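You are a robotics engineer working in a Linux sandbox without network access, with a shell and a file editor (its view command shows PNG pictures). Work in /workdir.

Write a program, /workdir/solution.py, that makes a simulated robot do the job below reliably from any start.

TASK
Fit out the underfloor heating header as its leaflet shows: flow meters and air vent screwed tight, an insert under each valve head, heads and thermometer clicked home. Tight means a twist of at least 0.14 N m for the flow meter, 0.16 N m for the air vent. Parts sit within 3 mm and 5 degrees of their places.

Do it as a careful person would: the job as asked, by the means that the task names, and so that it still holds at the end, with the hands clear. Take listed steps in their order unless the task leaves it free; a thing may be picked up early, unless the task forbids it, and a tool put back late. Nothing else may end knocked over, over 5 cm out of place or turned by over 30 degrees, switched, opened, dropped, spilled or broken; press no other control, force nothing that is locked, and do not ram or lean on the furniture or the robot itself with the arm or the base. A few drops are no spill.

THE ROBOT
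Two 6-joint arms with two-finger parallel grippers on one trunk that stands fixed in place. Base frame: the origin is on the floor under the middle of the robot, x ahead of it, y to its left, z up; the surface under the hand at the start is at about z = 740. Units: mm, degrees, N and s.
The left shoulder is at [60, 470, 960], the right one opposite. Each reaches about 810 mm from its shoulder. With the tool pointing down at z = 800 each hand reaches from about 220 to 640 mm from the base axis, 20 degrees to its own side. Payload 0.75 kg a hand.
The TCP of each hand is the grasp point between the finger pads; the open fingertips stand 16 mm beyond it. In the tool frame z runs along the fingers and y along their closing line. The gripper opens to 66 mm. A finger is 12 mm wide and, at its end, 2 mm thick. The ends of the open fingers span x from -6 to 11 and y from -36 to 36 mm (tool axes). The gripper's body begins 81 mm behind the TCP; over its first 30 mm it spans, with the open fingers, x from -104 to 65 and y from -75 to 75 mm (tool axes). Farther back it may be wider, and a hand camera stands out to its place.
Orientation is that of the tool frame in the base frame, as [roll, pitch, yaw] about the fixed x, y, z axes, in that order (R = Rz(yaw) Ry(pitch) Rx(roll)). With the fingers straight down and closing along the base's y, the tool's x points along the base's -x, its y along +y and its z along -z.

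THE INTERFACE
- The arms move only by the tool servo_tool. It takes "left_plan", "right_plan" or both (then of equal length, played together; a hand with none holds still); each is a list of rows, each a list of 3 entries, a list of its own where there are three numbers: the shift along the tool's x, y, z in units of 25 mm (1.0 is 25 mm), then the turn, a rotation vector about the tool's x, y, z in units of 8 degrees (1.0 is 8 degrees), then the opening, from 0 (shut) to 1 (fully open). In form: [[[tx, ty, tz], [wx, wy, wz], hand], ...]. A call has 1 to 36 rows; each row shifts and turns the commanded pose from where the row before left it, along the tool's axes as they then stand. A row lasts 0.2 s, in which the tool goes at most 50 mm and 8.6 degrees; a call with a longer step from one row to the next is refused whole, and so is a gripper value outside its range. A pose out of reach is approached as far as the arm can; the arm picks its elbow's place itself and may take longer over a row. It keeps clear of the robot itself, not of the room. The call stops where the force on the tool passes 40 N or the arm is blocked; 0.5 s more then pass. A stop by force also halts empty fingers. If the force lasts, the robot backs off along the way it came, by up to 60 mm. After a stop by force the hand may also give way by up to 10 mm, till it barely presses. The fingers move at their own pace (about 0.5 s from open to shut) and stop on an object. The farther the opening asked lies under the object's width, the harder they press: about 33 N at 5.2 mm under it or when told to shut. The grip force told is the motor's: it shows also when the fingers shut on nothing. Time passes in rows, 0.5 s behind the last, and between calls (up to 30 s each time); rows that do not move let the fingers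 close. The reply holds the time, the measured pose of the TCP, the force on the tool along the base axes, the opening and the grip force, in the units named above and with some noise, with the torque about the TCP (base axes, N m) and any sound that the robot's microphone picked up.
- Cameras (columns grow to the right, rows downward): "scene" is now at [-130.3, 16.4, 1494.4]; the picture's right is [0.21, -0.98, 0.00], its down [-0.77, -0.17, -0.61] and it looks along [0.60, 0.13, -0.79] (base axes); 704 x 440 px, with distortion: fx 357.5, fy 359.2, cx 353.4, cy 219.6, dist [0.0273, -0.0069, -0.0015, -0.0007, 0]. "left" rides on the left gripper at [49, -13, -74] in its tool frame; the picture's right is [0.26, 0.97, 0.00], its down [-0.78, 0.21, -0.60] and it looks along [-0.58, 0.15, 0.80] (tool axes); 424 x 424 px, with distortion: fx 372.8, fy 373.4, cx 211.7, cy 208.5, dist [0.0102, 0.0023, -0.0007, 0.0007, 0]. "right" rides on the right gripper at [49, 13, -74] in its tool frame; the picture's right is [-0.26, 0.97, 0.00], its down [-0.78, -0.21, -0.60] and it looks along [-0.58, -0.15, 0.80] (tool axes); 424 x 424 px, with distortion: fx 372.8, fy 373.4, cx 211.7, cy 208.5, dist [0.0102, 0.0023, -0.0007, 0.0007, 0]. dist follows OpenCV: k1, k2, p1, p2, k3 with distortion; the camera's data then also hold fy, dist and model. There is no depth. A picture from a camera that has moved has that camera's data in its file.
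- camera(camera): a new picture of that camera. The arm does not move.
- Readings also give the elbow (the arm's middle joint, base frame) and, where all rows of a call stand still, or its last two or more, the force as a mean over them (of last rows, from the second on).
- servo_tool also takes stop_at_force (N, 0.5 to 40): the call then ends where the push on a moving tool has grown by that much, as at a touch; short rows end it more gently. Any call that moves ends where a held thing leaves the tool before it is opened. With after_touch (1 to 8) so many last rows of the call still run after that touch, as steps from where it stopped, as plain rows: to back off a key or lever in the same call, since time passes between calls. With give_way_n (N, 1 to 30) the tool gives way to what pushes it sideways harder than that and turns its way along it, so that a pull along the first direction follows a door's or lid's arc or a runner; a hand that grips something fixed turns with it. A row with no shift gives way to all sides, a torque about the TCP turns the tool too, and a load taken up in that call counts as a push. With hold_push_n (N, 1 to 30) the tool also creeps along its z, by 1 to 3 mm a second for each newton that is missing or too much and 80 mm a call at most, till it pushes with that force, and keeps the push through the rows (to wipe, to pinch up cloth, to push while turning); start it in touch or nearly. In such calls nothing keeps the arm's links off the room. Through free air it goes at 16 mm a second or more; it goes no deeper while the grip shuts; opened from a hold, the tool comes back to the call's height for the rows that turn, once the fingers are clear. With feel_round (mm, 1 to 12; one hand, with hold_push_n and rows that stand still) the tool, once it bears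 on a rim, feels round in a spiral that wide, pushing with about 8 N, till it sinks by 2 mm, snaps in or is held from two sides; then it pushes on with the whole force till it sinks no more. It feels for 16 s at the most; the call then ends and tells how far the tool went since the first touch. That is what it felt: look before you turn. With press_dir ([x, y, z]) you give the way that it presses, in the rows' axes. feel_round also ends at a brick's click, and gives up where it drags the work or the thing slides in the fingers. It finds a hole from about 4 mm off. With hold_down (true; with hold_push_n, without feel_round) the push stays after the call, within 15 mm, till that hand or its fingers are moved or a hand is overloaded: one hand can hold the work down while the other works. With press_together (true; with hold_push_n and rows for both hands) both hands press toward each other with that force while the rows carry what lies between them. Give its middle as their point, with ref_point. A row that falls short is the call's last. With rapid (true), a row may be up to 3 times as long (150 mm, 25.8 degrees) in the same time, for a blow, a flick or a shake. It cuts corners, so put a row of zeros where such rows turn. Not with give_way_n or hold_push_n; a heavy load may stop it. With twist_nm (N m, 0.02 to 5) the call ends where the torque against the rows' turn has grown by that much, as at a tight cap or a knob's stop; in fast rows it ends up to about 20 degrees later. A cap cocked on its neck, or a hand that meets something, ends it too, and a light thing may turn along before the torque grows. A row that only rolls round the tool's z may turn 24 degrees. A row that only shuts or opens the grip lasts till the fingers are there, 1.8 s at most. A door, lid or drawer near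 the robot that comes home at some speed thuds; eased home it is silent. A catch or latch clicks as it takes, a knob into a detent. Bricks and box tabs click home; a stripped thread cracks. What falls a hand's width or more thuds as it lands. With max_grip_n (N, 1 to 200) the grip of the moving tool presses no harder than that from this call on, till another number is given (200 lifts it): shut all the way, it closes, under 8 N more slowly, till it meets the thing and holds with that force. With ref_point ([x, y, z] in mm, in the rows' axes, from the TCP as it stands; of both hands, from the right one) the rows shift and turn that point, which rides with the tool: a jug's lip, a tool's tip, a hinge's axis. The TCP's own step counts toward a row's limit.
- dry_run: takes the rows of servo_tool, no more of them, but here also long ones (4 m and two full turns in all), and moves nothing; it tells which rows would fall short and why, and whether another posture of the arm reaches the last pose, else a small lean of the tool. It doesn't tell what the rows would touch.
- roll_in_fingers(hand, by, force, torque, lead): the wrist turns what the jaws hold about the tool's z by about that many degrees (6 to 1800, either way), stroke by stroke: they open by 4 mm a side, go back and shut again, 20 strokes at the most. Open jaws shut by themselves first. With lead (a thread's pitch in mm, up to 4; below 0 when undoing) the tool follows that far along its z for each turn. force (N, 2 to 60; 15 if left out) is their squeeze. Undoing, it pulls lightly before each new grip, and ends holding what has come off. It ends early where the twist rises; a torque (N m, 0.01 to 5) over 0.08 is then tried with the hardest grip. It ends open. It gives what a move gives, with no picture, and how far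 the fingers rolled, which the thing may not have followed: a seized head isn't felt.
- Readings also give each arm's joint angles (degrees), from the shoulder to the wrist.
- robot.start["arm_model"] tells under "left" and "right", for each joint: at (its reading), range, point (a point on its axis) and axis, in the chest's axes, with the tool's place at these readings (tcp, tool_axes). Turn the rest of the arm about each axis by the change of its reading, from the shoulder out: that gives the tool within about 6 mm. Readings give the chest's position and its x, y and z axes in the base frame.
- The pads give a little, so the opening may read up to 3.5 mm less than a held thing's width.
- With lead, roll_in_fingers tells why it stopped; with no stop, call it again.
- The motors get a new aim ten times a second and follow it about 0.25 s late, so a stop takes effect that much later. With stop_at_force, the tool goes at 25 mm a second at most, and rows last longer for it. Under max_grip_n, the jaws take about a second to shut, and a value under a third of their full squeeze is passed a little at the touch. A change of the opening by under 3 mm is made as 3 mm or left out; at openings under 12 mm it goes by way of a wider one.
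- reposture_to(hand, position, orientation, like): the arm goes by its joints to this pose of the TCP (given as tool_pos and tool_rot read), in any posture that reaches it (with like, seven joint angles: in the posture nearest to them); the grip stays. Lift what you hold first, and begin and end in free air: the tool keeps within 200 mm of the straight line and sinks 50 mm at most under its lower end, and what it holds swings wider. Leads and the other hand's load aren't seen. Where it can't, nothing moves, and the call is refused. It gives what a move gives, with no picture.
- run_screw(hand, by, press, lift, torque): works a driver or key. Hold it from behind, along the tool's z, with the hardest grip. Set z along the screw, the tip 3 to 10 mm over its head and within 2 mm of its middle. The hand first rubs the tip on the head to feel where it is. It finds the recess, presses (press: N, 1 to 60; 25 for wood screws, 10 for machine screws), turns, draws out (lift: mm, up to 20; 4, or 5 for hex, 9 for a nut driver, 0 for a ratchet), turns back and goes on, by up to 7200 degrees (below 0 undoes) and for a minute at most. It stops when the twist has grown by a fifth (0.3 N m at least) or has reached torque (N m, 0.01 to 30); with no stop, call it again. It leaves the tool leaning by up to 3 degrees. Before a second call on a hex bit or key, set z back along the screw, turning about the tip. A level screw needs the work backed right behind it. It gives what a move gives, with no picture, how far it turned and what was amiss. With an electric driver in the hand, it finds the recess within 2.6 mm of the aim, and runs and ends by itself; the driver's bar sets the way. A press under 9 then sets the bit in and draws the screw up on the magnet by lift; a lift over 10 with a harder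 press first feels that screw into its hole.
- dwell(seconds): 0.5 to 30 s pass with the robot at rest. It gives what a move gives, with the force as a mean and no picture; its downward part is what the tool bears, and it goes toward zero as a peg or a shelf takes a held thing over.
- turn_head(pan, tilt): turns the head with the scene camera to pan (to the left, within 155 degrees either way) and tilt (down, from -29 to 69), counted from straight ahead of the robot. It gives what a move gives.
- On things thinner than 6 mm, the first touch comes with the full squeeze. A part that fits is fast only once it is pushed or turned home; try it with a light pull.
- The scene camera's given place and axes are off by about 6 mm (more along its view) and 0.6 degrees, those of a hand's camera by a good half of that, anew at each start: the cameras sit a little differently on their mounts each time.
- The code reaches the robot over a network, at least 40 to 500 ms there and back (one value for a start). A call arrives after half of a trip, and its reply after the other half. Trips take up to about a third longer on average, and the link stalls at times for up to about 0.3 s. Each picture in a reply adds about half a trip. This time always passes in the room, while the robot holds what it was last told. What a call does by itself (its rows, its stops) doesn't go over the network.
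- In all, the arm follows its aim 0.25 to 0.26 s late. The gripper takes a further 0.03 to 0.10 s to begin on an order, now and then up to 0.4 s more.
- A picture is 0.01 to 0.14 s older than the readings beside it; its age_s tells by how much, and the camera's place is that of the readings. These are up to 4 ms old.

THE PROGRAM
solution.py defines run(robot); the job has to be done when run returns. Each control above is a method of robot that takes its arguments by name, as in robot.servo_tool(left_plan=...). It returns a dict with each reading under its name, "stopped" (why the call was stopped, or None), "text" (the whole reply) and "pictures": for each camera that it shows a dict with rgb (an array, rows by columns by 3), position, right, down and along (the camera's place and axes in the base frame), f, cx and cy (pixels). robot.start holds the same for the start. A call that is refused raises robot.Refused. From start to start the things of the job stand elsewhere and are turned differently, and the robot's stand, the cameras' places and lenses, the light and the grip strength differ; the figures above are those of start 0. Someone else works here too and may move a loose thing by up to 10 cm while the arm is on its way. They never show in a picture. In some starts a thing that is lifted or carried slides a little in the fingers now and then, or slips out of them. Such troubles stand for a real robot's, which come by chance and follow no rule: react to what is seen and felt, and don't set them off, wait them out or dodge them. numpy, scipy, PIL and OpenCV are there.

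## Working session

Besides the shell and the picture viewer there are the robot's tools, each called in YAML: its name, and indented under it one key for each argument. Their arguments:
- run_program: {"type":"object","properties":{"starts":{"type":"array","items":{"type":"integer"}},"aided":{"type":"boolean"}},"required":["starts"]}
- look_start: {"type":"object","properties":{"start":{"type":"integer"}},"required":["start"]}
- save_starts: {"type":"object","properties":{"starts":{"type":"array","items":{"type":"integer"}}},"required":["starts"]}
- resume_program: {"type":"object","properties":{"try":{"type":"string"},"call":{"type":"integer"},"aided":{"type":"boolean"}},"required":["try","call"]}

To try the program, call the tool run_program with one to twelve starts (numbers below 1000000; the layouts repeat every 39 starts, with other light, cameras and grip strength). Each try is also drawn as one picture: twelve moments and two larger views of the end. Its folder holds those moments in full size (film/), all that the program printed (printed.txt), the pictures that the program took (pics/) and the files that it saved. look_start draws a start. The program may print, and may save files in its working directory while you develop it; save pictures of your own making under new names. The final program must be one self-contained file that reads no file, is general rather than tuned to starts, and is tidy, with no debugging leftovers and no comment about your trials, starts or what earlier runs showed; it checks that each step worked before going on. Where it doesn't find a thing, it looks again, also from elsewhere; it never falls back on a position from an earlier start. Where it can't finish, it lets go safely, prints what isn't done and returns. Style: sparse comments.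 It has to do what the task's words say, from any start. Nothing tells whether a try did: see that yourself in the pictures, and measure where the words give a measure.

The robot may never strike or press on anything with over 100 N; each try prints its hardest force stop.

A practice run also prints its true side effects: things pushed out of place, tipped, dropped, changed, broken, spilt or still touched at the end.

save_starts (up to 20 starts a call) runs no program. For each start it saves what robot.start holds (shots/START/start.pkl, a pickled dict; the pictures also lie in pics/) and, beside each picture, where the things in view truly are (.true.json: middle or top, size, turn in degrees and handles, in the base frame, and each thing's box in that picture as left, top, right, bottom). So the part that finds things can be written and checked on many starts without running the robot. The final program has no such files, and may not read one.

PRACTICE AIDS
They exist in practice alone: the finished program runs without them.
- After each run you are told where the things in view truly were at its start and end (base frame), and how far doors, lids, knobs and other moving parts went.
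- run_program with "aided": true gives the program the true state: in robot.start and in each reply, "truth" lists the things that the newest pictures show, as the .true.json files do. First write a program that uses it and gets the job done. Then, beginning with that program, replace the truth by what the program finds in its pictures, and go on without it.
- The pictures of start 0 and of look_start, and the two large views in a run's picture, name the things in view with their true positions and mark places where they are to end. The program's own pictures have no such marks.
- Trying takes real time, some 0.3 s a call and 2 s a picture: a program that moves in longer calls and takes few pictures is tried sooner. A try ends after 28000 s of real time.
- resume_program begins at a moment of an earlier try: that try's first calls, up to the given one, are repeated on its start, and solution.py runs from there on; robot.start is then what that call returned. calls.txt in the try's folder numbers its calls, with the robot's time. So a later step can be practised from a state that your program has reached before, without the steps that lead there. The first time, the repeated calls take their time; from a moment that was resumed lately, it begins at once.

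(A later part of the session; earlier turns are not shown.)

run_program:
  starts: [0,24]

```text
start 0: the program ran to its end; ended at 299 s after 136 calls; force stops 0; side effects: none; picture: runs/008_start0/film.png
truly, at the start (base frame, mm): valve insert middle [618.0, 460.0, 758.0], turned -131.0 degrees; valve insert middle [414.0, 86.0, 758.0], turned 119.0 degrees; valve insert middle [377.0, 31.0, 758.0], turned -17.0 degrees; flow meter middle [363.0, 222.0, 753.0], turned -13.0 degrees; valve head middle [462.0, -134.0, 760.0], turned 82.0 degrees; flow meter middle [368.0, 329.0, 753.0], turned -38.0 degrees; valve head middle [329.0, 136.0, 760.0], turned -174.0 degrees; flow meter middle [364.0, 422.0, 753.0], turned -91.0 degrees; valve head middle [338.0, -113.0, 760.0], turned 18.0 degrees; air vent middle [583.0, -107.0, 756.0], turned -100.0 degrees; thermometer middle [373.0, -292.0, 755.0], turned 123.0 degrees; drilled block middle [477.0, 338.0, 750.0], turned -90.0 degrees; drilled block middle [557.0, -186.0, 751.0], turned -90.0 degrees; leaflet middle [721.0, 70.0, 873.0], turned -90.0 degrees
truly, at the end (base frame, mm): valve insert middle [618.0, 460.0, 758.0], turned -131.0 degrees; valve insert middle [414.0, 86.0, 758.0], turned 119.0 degrees; valve insert middle [377.0, 31.0, 758.0], turned -17.0 degrees; flow meter middle [363.0, 222.0, 753.0], turned -13.0 degrees; valve head middle [462.0, -134.0, 760.0], turned 82.0 degrees; flow meter middle [368.0, 329.0, 753.0], turned -38.0 degrees; valve head middle [329.0, 136.0, 760.0], turned -174.0 degrees; flow meter middle [364.0, 422.0, 753.0], turned -91.0 degrees; valve head middle [338.0, -113.0, 760.0], turned 18.0 degrees; air vent middle [583.0,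 -107.0, 756.0], turned -100.0 degrees; thermometer middle [373.0, -292.0, 755.0], turned 123.0 degrees; red tray middle [462.0, -480.0, 752.0], turned -90.0 degrees; drilled block middle [477.0, 338.0, 750.0], turned -90.0 degrees; small flush button middle [402.0, 590.0, 752.0], turned -90.0 degrees; large flush button middle [477.0, 590.0, 752.0], turned -90.0 degrees; button bezel middle [397.0, 701.0, 746.0], turned -90.0 degrees
-0.91  0.89  0.03  0.26 -0.22]
    settle [ 0.32 -0.76 -0.54 -0.09  0.08 -0.14]
 move -20 [-0.18  0.82 -0.04  0.3   0.06  0.16]
    settle [-0.32 -1.35 -0.53  0.15  0.07 -0.23]
    settle [ 0.   -1.17 -0.62 -0.19  0.06  0.1 ]
    settle [ 0.19 -0.53 -0.27 -0.1   0.17  0.15]
    settle [ 0.73 -0.08  1.11  0.21  0.13 -0.12]
 move -3 [ 0.66 -0.13  0.79  0.41 -0.09 -0.21]
    settle [ 0.14 -0.07 -0.88  0.03 -0.18  0.33]
    settle [ 0.31  0.08  1.06  0.24 -0.06  0.25]
    settle [ 0.35 -0.87 -0.84 -0.08  0.08 -0.12]
    settle [-1.16  0.45 -0.18 -0.02  0.31  0.12]
 move -3 [-0.46 -0.03 -1.22 -0.15  0.32 -0.03]
    settle [-0.37 -0.04 -0.74 -0.23  0.2   0.03]
    settle [ 0.14 -0.74 -0.09 -0.13  0.13  0.13]
    settle [ 0.46  0.48  0.72  0.39  0.03 -0.09]
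    settle [ 0.35  0.48  0.8   0.15 -0.16  0.13]
 move 3 [ 1.72 -0.03  2.38  0.22 -0.4   0.06]
    settle [-0.01 -0.59 -0.95 -0.    0.02 -0.13]
    settle [-0.69 -0.72 -1.77 -0.4   0.13  0.05]
    settle [ 0.65  0.48  0.64 -0.02 -0.49 -0.18]
    settle [-0.19  0.8   0.53 -0.04 -0.21  0.06]
 move 20 [ 1.11 -0.04  0.47 -0.1  -0.43 -0.17]
    settle [-0.58 -0.18 -1.37 -0.3   0.15 -0.08]
    settle [-0.74  0.84 -0.33 -0.01  0.21 -0.07]
    settle [ 0.5   0.84  0.63 -0.12 -0.33  0.13]
[[ 0.01 -0.1  -0.64 -0.4  -0.07  0.33]
 [ 0.   -1.48 -0.22 -0.34  0.07  0.  ]
 [ 0.11  0.59  0.07  0.07  0.17  0.15]
 [ 0.    0.79  0.25 -0.07 -0.04  0.  ]]
q [ 40.53  40.16  79.58  45.12   7.68 -48.68] -4.997041802180601
 travel [-0.75 -1.97 -2.98 -0.16  0.41 -0.4 ]
    settle [-0.32 -0.07 -1.2  -0.65  0.12 -0.22]
    settle [-0.34  0.56 -0.08 -0.56  0.27 -0.16]
    settle [ 0.09  0.67  0.49 -0.31  0.25 -0.2 ]
    settle [ 0.54 -0.26  0.64 -0.44  0.26 -0.28]
 move -20 [-0.3   1.    0.67  0.25  0.09  0.12]
 move -3 [ 0.54 -0.82 -0.15 -0.01 -0.01 -0.2 ]
    settle [-0.11 -0.78 -0.77 -0.33  0.06  0.15]
    settle [ 0.78 -1.16 -0.55 -0.03  0.23 -0.45]
    settle [-0.15 -0.94 -0.79 -0.29  0.19 -0.19]
    settle [-0.3  -0.1  -0.31 -0.22  0.06  0.03]
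 move -3 [-0.51  0.52 -1.4  -0.04  0.17  0.08]
    settle [ 0.36  0.17  1.28  0.03 -0.08  0.04]
    settle [ 0.49 -1.07 -0.43 -0.1   0.15 -0.3 ]
    settle [ 0.3  -0.27 -0.24 -0.17  0.05 -0.16]
    settle [-0.04 -0.06  1.23 -0.14  0.11 -0.07]
 move 3 [ 0.21  0.16  0.17 -0.17 -0.03 -0.06]
 move 20 [-0.12 -0.17 -0.02 -0.29  0.03  0.06]
[[ 0.05 -0.12 -0.61 -1.13 -0.04  1.1 ]
 [ 0.   -1.48 -0.23 -0.34  0.09  0.  ]
 [ 0.1   0.59  0.09  0.06  0.1   0.16]
 [ 0.    0.79  0.24 -0.07  0.06  0.  ]]
298.4

start 24: the program ran to its end; ended at 201 s after 94 calls; force stops 0; side effects: none; picture: runs/008_start24/film.png
truly, at the start (base frame, mm): valve insert middle [411.0, 171.0, 758.0], turned -174.0 degrees; valve insert middle [472.0, 218.0, 758.0], turned 114.0 degrees; valve insert middle [401.0, -17.0, 758.0], turned 91.0 degrees; flow meter middle [494.0, 133.0, 753.0], turned 76.0 degrees; valve head middle [504.0, -232.0, 760.0], turned -81.0 degrees; flow meter middle [413.0, 110.0, 753.0], turned -25.0 degrees; valve head middle [489.0, -107.0, 760.0], turned -126.0 degrees; flow meter middle [703.0, 303.0, 753.0], turned -95.0 degrees; valve head middle [423.0, -280.0, 760.0], turned -91.0 degrees; air vent middle [543.0, -315.0, 756.0], turned -148.0 degrees; thermometer middle [566.0, -396.0, 755.0], turned -58.0 degrees; drilled block middle [577.0, 188.0, 750.0], turned -90.0 degrees; drilled block middle [657.0, -335.0, 751.0], turned -90.0 degrees
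truly, at the end (base frame, mm): valve insert middle [411.0, 171.0, 758.0], turned -174.0 degrees; valve insert middle [472.0, 218.0, 758.0], turned 114.0 degrees; valve insert middle [401.0, -17.0, 758.0], turned 91.0 degrees; flow meter middle [494.0, 133.0, 753.0], turned 76.0 degrees; valve head middle [504.0, -232.0, 760.0], turned -81.0 degrees; flow meter middle [413.0, 110.0, 753.0], turned -25.0 degrees; valve head middle [489.0, -107.0, 760.0], turned -126.0 degrees; flow meter middle [703.0, 303.0, 753.0], turned -95.0 degrees; valve head middle [423.0, -280.0, 760.0], turned -91.0 degrees; air vent middle [543.0, -315.0, 756.0], turned -148.0 degrees; thermometer middle [566.0, -396.0, 755.0], turned -58.0 degrees; small flush button middle [502.0, 440.0, 752.0], turned -90.0 degrees; button bezel middle [497.0, 551.0, 746.0], turned -90.0 degrees; large flush button middle [577.0, 440.0, 752.0], turned -90.0 degrees; black bridge middle [582.0, 545.0, 748.0], turned -90.0 degrees; blue push rod middle [667.0, 446.0, 781.0], turned -90.0 degrees
6 -1.81 -0.05  0.44 -0.21]
    settle [ 0.46 -0.28 -0.75 -0.52 -0.18  0.2 ]
    settle [ 0.34  0.05  0.99 -0.02 -0.15 -0.36]
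 move -3 [ 1.14 -0.07  0.82  0.15 -0.47  0.11]
    settle [-0.34  0.13 -0.18  0.08 -0.06 -0.05]
    settle [-0.23 -0.3  -0.14 -0.27 -0.16  0.01]
    settle [-0.23 -0.3  -0.14 -0.27 -0.16  0.01]
    settle [-0.31 -0.4  -0.24 -0.32 -0.08  0.01]
 move 3 [ 1.32  0.95  3.32  0.21 -0.44  0.08]
    settle [ 0.09 -0.4   0.62  0.36  0.26  0.04]
    settle [-0.62  0.15 -1.76  0.02  0.28  0.17]
    settle [-0.52  0.11 -2.02  0.05  0.39 -0.15]
    settle [-0.53  0.11 -1.62 -0.15  0.16  0.17]
 move 20 [ 0.6   0.46  2.72  0.01 -0.21 -0.03]
    settle [ 0.08  0.47  0.82  0.01 -0.21 -0.02]
    settle [-1.17  0.39 -1.14 -0.2   0.26  0.22]
    settle [ 0.17  0.75  0.    0.2  -0.1  -0.12]
    settle [-0.11  0.72 -0.32 -0.12 -0.16  0.29]
[[-0.04 -0.02 -0.38  0.09  0.01 -0.01]
 [ 0.   -1.75  0.03 -0.38 -0.55  0.  ]
 [ 0.09  0.54  0.06  0.18  0.24  0.21]
 [ 0.    0.62  0.32 -0.16 -0.12  0.  ]]
q [ 25.13  40.42  79.3   44.98   7.69 -48.54] -2.6297611727599772
 travel [-1.23 -0.38 -0.77  0.06  0.19  0.07]
    settle [ 0.25  0.63 -0.17  0.08 -0.07 -0.08]
    settle [ 0.06  0.2  -1.03 -0.01  0.06  0.29]
    settle [ 0.6   0.95  0.44  0.23 -0.36  0.09]
    settle [-0.87  0.74 -0.86  0.29  0.12  0.1 ]
 move -20 [-0.92  1.17 -0.71  0.44  0.06  0.12]
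    settle [ 1.44  1.05  3.12  0.32 -0.66  0.36]
    settle [ 0.6   0.12  1.68  0.39 -0.57  0.2 ]
    settle [-0.3  -0.11 -0.13  0.33 -0.37  0.18]
    settle [-0.   -0.21 -0.55  0.33 -0.36  0.18]
 move -3 [-1.66  1.64 -1.19  0.29  0.15 -0.01]
    settle [ 0.78  1.28  2.06  0.15 -0.55  0.32]
    settle [ 1.04  1.32  2.46  0.69 -0.32  0.03]
    settle [ 1.05  0.76  2.06  0.32 -0.79  0.28]
    settle [ 0.04  0.3   0.8   0.26 -0.68  0.27]
 move -3 [ 0.12 -0.28 -1.02  0.26 -0.01  0.13]
    settle [ 0.27 -0.41 -0.19  0.18 -0.1  -0.02]
    settle [ 0.27 -0.4  -0.18  0.13 -0.13 -0.  ]
    settle [ 0.27 -0.4  -0.18  0.13 -0.13 -0.  ]
    settle [ 0.27 -0.4  -0.18  0.13 -0.13 -0.  ]
 move 3 [ 0.92 -0.64  1.57  0.27 -0.15 -0.34]
    settle [ 0.84 -0.05  1.28 -0.03 -0.47  0.17]
    settle [ 0.79  0.38  1.57  0.56 -0.21 -0.14]
    settle [ 0.51  0.13  0.69  0.05 -0.13  0.21]
    settle [ 0.05  0.37  0.17  0.37  0.25 -0.04]
 move 20 [-0.31 -0.58  0.84  0.03 -0.21  0.06]
[[ 0.01 -0.03 -0.24  1.17  0.06 -0.99]
 [ 0.   -1.77  0.04 -0.38 -0.6   0.  ]
 [ 0.08  0.56  0.14  0.19  0.08  0.2 ]
 [ 0.    0.62  0.26 -0.18  0.08  0.  ]]
201.2
```

```bash
cd /workdir && ls && ls src tmp runs && wc -l src/*.py
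```

```text
build.py
pics
runs
shots
solution.py
src
start0
tmp
runs:
003_start9
004_start0
005_start0
006_start0
007_start0
007_start3
007_start7
008_start0
008_start24

src:
a_geom.py
b_solids.py
c_things.py
d_sight.py
e_arm.py
f_calib.py

tmp:
a.png
b.png
ba.py
base0.py
base1.py
c.png
err2.py
errfit.py
exp1.py
exp_lag.py
fing.py
fing2.py
fing3.pkl
fing3.py
gauge.py
hdr.pkl
hdr.py
hdr2.py
hdr3.pkl
hdr3.py
hxy.pkl
lag.py
lag2.py
lag3.py
lib.py
mont.py
o1.py
o2.py
p1.py
p2.py
rects.py
sfm.py
sheet.py
sheet0.png
sheet12.png
sheet18.png
sheet24.png
sheet30.png
sheet36.png
sheet6.png
t_hdr.py
views.py
  160 src/a_geom.py
  154 src/b_solids.py
   65 src/c_things.py
  195 src/d_sight.py
  211 src/e_arm.py
  105 src/f_calib.py
  890 total
```

```bash
cd /workdir && cat src/a_geom.py src/b_solids.py src/c_things.py
```

```text
import copy
import itertools

import cv2
import numpy as np
from scipy.optimize import least_squares
from scipy.spatial import ConvexHull
from scipy.spatial.transform import Rotation

EX, EY, EZ = np.eye(3)
norm = np.linalg.norm


class Trouble(Exception):
    """A step did not work."""


# ---------------------------------------------------------------- geometry

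def unit(v):
    v = np.asarray(v, float)
    return v / np.maximum(norm(v, axis=-1, keepdims=True), 1e-12)


def turn(v):
    return Rotation.from_rotvec(np.radians(v)).as_matrix()


def turn_of(R):
    return np.degrees(Rotation.from_matrix(R).as_rotvec())


def about(axis, deg):
    return turn(np.asarray(deg, float)[..., None] * axis)


def wrap(deg):
    return (deg + 180.0) % 360.0 - 180.0


def angle(a, b):
    return np.degrees(np.arccos(np.clip(np.sum(unit(a) * unit(b), -1), -1, 1)))


def heading(deg):
    a = np.radians(deg)
    return np.stack([np.cos(a), np.sin(a), 0 * a], -1)


def bearing(v):
    return np.degrees(np.arctan2(v[..., 1], v[..., 0]))


def pose(R=None, p=(0, 0, 0)):
    R, p = np.eye(3) if R is None else np.asarray(R), np.asarray(p, float)
    T = np.zeros(np.broadcast_shapes(R.shape[:-2], p.shape[:-1]) + (4, 4))
    T[..., :3, :3], T[..., :3, 3], T[..., 3, 3] = R, p, 1
    return T


def inv(T):
    R = np.swapaxes(T[..., :3, :3], -1, -2)
    return pose(R, -(R @ T[..., :3, 3:])[..., 0])


def apply(T, P):
    return P @ np.swapaxes(T[..., :3, :3], -1, -2) + (T[..., None, :3, 3] if T.ndim > 2 else T[:3, 3])


def twist(x):
    return pose(turn(x[3:6]), x[:3])


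def twist_of(T):
    return np.r_[T[:3, 3], turn_of(T[:3, :3])]


def shifted(T, d):
    return pose(T[..., :3, :3], T[..., :3, 3] + d)


def swing_to(a, b):
    """The shortest turn that takes direction a to direction b."""
    n = np.cross(a, b)
    if norm(n) < 1e-6:
        n = np.cross(a, [0.3, 0.5, 0.8])
    return turn(unit(n) * angle(a, b))


def along(p, axis):
    return pose(swing_to(EZ, axis), p)


def blend(A, B, f):
    f = np.asarray(f, float)[..., None]
    return pose(A[:3, :3] @ turn(f * turn_of(A[:3, :3].T @ B[:3, :3])), A[:3, 3] + f * (B[:3, 3] - A[:3, 3]))


# ---------------------------------------------------------------- kinematics

JOINTS = [0, 1, 3, 4, 5, 6]


class Chain:
    """Yaw, shoulder, elbow and a roll-pitch-roll wrist; all angles in degrees."""

    def __init__(self, model, chest):
        at, point = np.array(model["at"])[JOINTS], np.array(model["point"])[JOINTS]
        self.limits = np.array(model["range"])[JOINTS]
        self.sign = np.sign(model["axis"][0][2])
        self.shoulder = point[1] + np.round(chest, -1)
        self.upper, self.fore = norm(point[2] - point[1]), norm(point[4] - point[2])
        self.hand = norm(model["tcp"] - point[4])
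        upper = point[2] - point[1]
        self.crook = np.degrees(np.arctan2(upper @ heading(self.sign * at[0]), upper[2])) - at[1]

    def frames(self, q):
        q = np.asarray(q, float)
        base = about(EZ, self.sign * q[..., 0])
        elbow = self.shoulder + self.upper * (base @ about(EY, q[..., 1] + self.crook))[..., 2]
        fore = base @ about(EY, q[..., 1] + q[..., 2])
        wrist = elbow + self.fore * fore[..., 2]
        rolled = fore @ about(EZ, self.sign * q[..., 3])
        R = rolled @ about(EY, q[..., 4]) @ about(EZ, self.sign * q[..., 5])
        return pose(R, wrist + self.hand * R[..., 2]), base, elbow, wrist, rolled

    def forward(self, q):
        return self.frames(q)[0]

    def jacobian(self, q):
        """Shift (mm) and turn (degrees) of the tool for one degree of each joint."""
        T, base, elbow, wrist, rolled = self.frames(q)
        s = self.sign
        axes = np.array([s * EZ, base[:, 1], base[:, 1], s * rolled[:, 2], rolled[:, 1], s * T[:3, 2]])
        points = np.array([self.shoulder, self.shoulder, elbow, wrist, wrist, wrist])
        return np.vstack([np.radians(np.cross(axes, T[:3, 3] - points)).T, axes.T])

    def load(self, q):
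        """A rough measure of the weight that each joint bears."""
        T, base, elbow, wrist, rolled = self.frames(q)
        z = T[..., :3, 2]
        e, w, h = (np.sum((p - self.shoulder) * base[..., 0], -1) for p in (elbow, wrist, wrist + 80 * z))
        tip = [-np.cross(axis, z)[..., 2] for axis in (self.sign * rolled[..., 2], rolled[..., 1])]
        return np.stack([0 * e, (h + 0.4 * w + 0.8 * e) / 1000, (h + 0.4 * w - 1.4 * e) / 500, *tip, 0 * e], -1)

    def inverse(self, T):
        """Joint angles with the elbow up and the wrist bent down; NaN out of reach."""
        R = T[..., :3, :3]
        w = T[..., :3, 3] - self.hand * R[..., 2] - self.shoulder
        d, a, b = norm(w, axis=-1), self.upper, self.fore
        with np.errstate(invalid="ignore"):
            bend = np.degrees(np.arccos((d * d - a * a - b * b) / (2 * a * b)))
            lift = np.degrees(np.arccos((d * d + a * a - b * b) / (2 * a * d)))
        slope = np.degrees(np.arccos(w[..., 2] / d)) - np.nan_to_num(lift)
        W = np.swapaxes(about(EZ, bearing(w)) @ about(EY, slope + np.nan_to_num(bend)), -1, -2) @ R
        roll = np.degrees(np.arctan2(W[..., 1, 2], W[..., 0, 2]))
        spin = np.degrees(np.arctan2(W[..., 2, 1], -W[..., 2, 0]))
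        pitch = np.degrees(np.arccos(np.clip(W[..., 2, 2], -1, 1)))
        s = self.sign
        return np.stack([s * bearing(w), slope - self.crook, bend + self.crook, s * roll, pitch, s * spin], -1)
# ---------------------------------------------------------------- solids

TABLE, BRASS, BORE, STEEL, RED, BLUE, WOOD, WHITE, GREY, BLACK, GLASS, PAPER, HAND, OTHER = range(14)


class Round:
    """A cone or cylinder about the z axis of `at`; `bore` is (diameter, chamfer, material) of a hole in its top."""

    def __init__(self, stuff, z0, z1, d0, d1=None, at=None, bore=None):
        self.z, self.r = np.array([z0, z1], float), np.array([d0, d0 if d1 is None else d1]) / 2
        self.stuff = np.array([stuff, stuff, bore[2] if bore else stuff])
        self.at = np.eye(4) if at is None else at
        self.back = inv(self.at)
        self.slope = (self.r[1] - self.r[0]) / (z1 - z0)
        self.middle = apply(self.at, EZ * self.z.mean())
        self.size = np.hypot(self.r.max(), (z1 - z0) / 2)
        self.mouth = [(z1, bore[0] / 2 + bore[1]), (z1 - bore[1], bore[0] / 2)] if bore else []

    def radius(self, z):
        return self.r[0] + self.slope * (z - self.z[0])

    def entry(self, eye, rays):
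        o, d = apply(self.back, eye), rays @ self.at[:3, :3]

        def disc(z, r):
            t = (z - o[2]) / d[:, 2]
            return t, norm(o[:2] + t[:, None] * d[:, :2], axis=1) <= r

        r, k = self.radius(o[2]), self.slope * d[:, 2]
        a, b = d[:, 0] ** 2 + d[:, 1] ** 2 - k * k, d[:, :2] @ o[:2] - r * k
        with np.errstate(all="ignore"):
            side = (-b - np.sqrt(b * b - a * (o[:2] @ o[:2] - r * r))) / a
            z = o[2] + side * d[:, 2]
            end = (d[:, 2] < 0).astype(int)
            cap, on = disc(self.z[end], self.r[end])
            depth, face = np.where(on, cap, np.where((z >= self.z[0]) & (z <= self.z[1]), side, np.inf)), on.astype(int)
            if self.mouth:
                on &= (end == 1) & disc(*self.mouth[0])[1]
                deep, through = disc(*self.mouth[1])
                depth[on], face[on] = deep[on], 1 + through[on]
        return depth, face

    def distance(self, P):
        P = apply(self.back, P)
        z = P[..., 2]
        out = np.hypot(P[..., 0], P[..., 1]) - self.radius(np.clip(z, *self.z))
        over = np.maximum(self.z[0] - z, z - self.z[1])
        return np.where((out > 0) & (over > 0), np.hypot(out, over), np.maximum(out, over))

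    def edges(self, eye, step):
        o, P, D = apply(self.back, eye), [], []
        for z, r in [*zip(self.z, self.r), *self.mouth]:
            n = 2 * int(np.pi * r / step + 2)
            h = heading(np.arange(n) * 360 / n)
            P.append(r * h + z * EZ)
            D.append(np.cross(EZ, h))
        c = self.radius(o[2]) / max(norm(o[:2]), 1e-6)
        n = int((self.z[1] - self.z[0]) / step + 0.6)
        if abs(c) < 1 and n:
            z = self.z[0] + (np.arange(n) + 0.5) / n * (self.z[1] - self.z[0])
            for h in heading(bearing(o) + np.degrees(np.arccos(c)) * np.array([1, -1])):
                P.append(self.radius(z)[:, None] * h + z[:, None] * EZ)
                D.append(np.tile(EZ + self.slope * h, (n, 1)))
        return apply(self.at, np.vstack(P)), np.vstack(D) @ self.at[:3, :3].T


class Facets:
    """The convex hull of some corners."""

    def __init__(self, stuff, corners):
        self.corners = np.array(corners, float)
        planes = ConvexHull(self.corners).equations
        self.planes = planes[np.unique(np.round(planes, 4) + 0.0, axis=0, return_index=True)[1]]
        self.stuff = np.full(len(self.planes), stuff)
        on = (np.abs(self.corners @ self.planes[:, :3].T + self.planes[:, 3]) < 1e-3).astype(int)
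        self.lines = self.corners[np.argwhere(np.triu(on @ on.T >= 2, 1))]
        self.middle = self.corners.mean(0)
        self.size = norm(self.corners - self.middle, axis=1).max()

    def entry(self, eye, rays):
        rate = rays @ self.planes[:, :3].T + 1e-12
        t = -(self.planes[:, :3] @ eye + self.planes[:, 3]) / rate
        near = np.where(rate < 0, t, -np.inf)
        hit = near.max(1) < np.where(rate > 0, t, np.inf).min(1)
        return np.where(hit, near.max(1), np.inf), near.argmax(1)

    def distance(self, P):
        return (P @ self.planes[:, :3].T + self.planes[:, 3]).max(-1)

    def edges(self, eye, step):
        P, D = [], []
        for a, b in self.lines:
            n = int(norm(b - a) / step + 0.6)
            P.append(a + (np.arange(n)[:, None] + 0.5) / max(n, 1) * (b - a))
            D.append(np.tile(b - a, (n, 1)))
        return np.vstack(P), unit(np.vstack(D))


def box(stuff, xs, ys, zs):
    return Facets(stuff, list(itertools.product(xs, ys, zs)))


def nut(stuff, z0, z1, across, at):
    ring = across / 2 * heading(np.arange(6) * 60.0)
    return Facets(stuff, apply(at, np.vstack([ring + z0 * EZ, ring + z1 * EZ])))


def lathe(z, steps, at=None):
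    """Pieces stacked from z upward; a step is (stuff, length, diameter[, upper diameter])."""
    tops = z + np.cumsum([s[1] for s in steps])
    return [Round(s[0], top - s[1], top, *s[2:], at=at) for s, top in zip(steps, tops)]


class Body:
    """Pieces that stand at a pose."""

    def __init__(self, pieces, T=None):
        self.pieces, self.T = pieces, np.eye(4) if T is None else T


def gaps(P, bodies, cap=30.0):
    """Distance of each point to the nearest body, up to `cap`."""
    flat = P.reshape(-1, 3)
    gap = np.full(len(flat), cap)
    for body in bodies:
        middles, sizes = np.array([p.middle for p in body.pieces]), np.array([p.size for p in body.pieces])
        middle = middles.mean(0)
        reach = (norm(middles - middle, axis=1) + sizes).max() + cap
        middle = apply(body.T, middle)
        i = np.flatnonzero(np.abs(flat[:, 1] - middle[1]) < reach)
        i = i[np.square(flat[i] - middle).sum(1) < reach ** 2]
        local = apply(inv(body.T), flat[i])
        for piece in body.pieces if len(i) else ():
            j = np.flatnonzero(np.square(local - piece.middle).sum(1) < (piece.size + cap) ** 2)
            gap[i[j]] = np.minimum(gap[i[j]], piece.distance(local[j]))
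    return gap.reshape(P.shape[:-1])


def cast(bodies, eye, rays):
    """Depth, material, face and body that each ray meets first."""
    depth = np.full(len(rays), np.inf)
    stuff, face, owner = np.full(len(rays), OTHER), np.full(len(rays), -1), np.full(len(rays), -1)
    for k, body in enumerate(bodies):
        o, d = apply(inv(body.T), eye), rays @ body.T[:3, :3]
        for j, piece in enumerate(body.pieces):
            to = piece.middle - o
            room = to @ to - piece.size ** 2
            i = np.flatnonzero(d @ to > (np.sqrt(room) if room > 0 else -np.inf))
            if len(i):
                t, f = piece.entry(o, d[i])
                first = (t > 0) & (t < depth[i])
                i = i[first]
                depth[i], stuff[i], face[i], owner[i] = t[first], piece.stuff[f[first]], f[first] + 100 * j + 100000 * k, k
    return depth, stuff, face, owner
# ---------------------------------------------------------------- the things of the job

TOP = 740.0
RIM, FLOW_X, RETURN_X = 83.0, 42.0, -42.0
LOOPS_Y, END_Y = (85.0, 30.0, -25.0), -95.0


def header_pieces():
    """The header, from the middle of its board on the table; x away from the robot."""
    pieces = [box(WOOD, (-85.2, 85.2), (-149.9, 149.9), (0, 14)),
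              box(RED, (-2.5, 10.5), (-5, 65), (14, 14.4)), box(BLUE, (-80.5, -69.4), (-130, -60), (14, 14.4)),
              box(STEEL, (-66, 66), (105, 121), (14, 35.8)), box(STEEL, (-66, 66), (-68, -52), (14, 35.8))]
    for x, band, mouths in ((FLOW_X, RED, [(23.6, 13.8)] * 3 + [(21.6, 9.9)]),
                            (RETURN_X, BLUE, [(28, 16.2)] * 3 + [(17.6, 8.5)])):
        bar = along([x, 0, 47.1], EY)
        pieces += [Round(STEEL, -121.8, 124.8, 34, at=bar), Round(band, 104, 123, 34.4, at=bar),
                   nut(BRASS, 124.8, 145.9, 41.1, bar), nut(BRASS, -131.7, -121.8, 35.6, bar)]
        for y, (outer, inner) in zip(LOOPS_Y + (END_Y,), mouths):
            pieces.append(Round(BRASS, 55, RIM, outer, at=pose(None, [x, y, 0]), bore=(inner, 0.3, BORE)))
        for y in LOOPS_Y:
            outlet = along([x, y, 47.1], np.sign(x) * EX)
            pieces += [nut(BRASS, 14.6, 23.9, 23.6, outlet), Round(BRASS, 23.9, 36, 17, at=outlet)]
    return pieces + [Round(BRASS, 62.7, 71.2, 35.9, at=pose(None, [RETURN_X, y, 0])) for y in LOOPS_Y]


HEADER = header_pieces()
LEAFLET = [Facets(PAPER, [(x, y, z) for x, z in ((112, 0), (265, 265), (300, 0)) for y in (-210, 210)])]
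BENCH = [box(TABLE, (-250, 420), (-800, 800), (-30, 0))]


class Kind:
    """A turned part; z runs from its lower end to its top. A grip is (lowest z, highest z, diameter)."""

    def __init__(self, name, count, pieces, grips, seated, x, ys):
        self.name, self.count, self.pieces, self.grips = name, count, pieces, grips
        self.places = [np.array([x, y, seated]) for y in ys]
        self.length = max(p.middle[2] + np.ptp(p.z) / 2 for p in pieces)
        self.width = 2 * max(p.r.max() for p in pieces)


METER = Kind("flow meter", 3,
             lathe(0, [(BRASS, 13.6, 12.9), (RED, 21, 25.8), (RED, 0.9, 25.8, 23.8), (GLASS, 34, 14.8), (GLASS, 2, 14.8, 11)])
             + [Round(BLACK, z - 0.35, z + 0.35, 15) for z in 41.8 + 6 * np.arange(5)],
             [(20, 30, 26), (44, 62, 15)], 69, FLOW_X, LOOPS_Y)
VENT = Kind("air vent", 1,
            lathe(0, [(BRASS, 14, 9.2), (BRASS, 7.8, 21), (BRASS, 2, 27.2, 31.2), (BRASS, 38.2, 31.2), (BLACK, 9.4, 9.4)]),
            [(31, 55, 31)], 69, FLOW_X, [END_Y])
INSERT = Kind("valve insert", 3,
              lathe(0, [(BRASS, 18.1, 14.9), (BRASS, 8.9, 22), (STEEL, 8.5, 2.8)]) + [Round(BLACK, 3.8, 6.5, 15.3)],
              [(23, 24, 22)], 65, RETURN_X, LOOPS_Y)
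HEAD = Kind("valve head", 3,
            [Round(WHITE, -46.7, 0, 40, at=pose(about(EX, 180)), bore=(30, 0.1, GREY)), Round(GREY, 3, 9, 40.2)]
            + lathe(46.7, [(WHITE, 3.3, 40, 33.5), (BLUE, 3, 17.4)]),
            [(20, 38, 40)], 71, RETURN_X, LOOPS_Y)
THERMOMETER = Kind("thermometer", 1, lathe(0, [(STEEL, 15, 7.6), (BLACK, 14, 40.2), (WHITE, 0.2, 37.4)]),
                   [(22, 23, 40)], 68, RETURN_X, [END_Y])
KINDS = [METER, VENT, INSERT, HEAD, THERMOMETER]


def fingers(opening, back=-34.8, grow=0.0):
    """Both fingers in the tool frame, from their tips to z = back."""
    tip = np.array([(x, y, 16.2 + grow) for x in (-2.4 - grow, 7.5 + grow) for y in (-grow, 1.8 + grow)])
    root = np.array([(x, y, -34.8) for x in (-20.6 - grow, 17.7 + grow) for y in (5.0 - grow, 24.4 + grow)])
    corners = np.vstack([tip, tip + (root - tip) * (16.2 - back) / 51]) + [0, opening / 2, 0]
    return [Facets(HAND, corners * [1, s, 1]) for s in (1, -1)]
```

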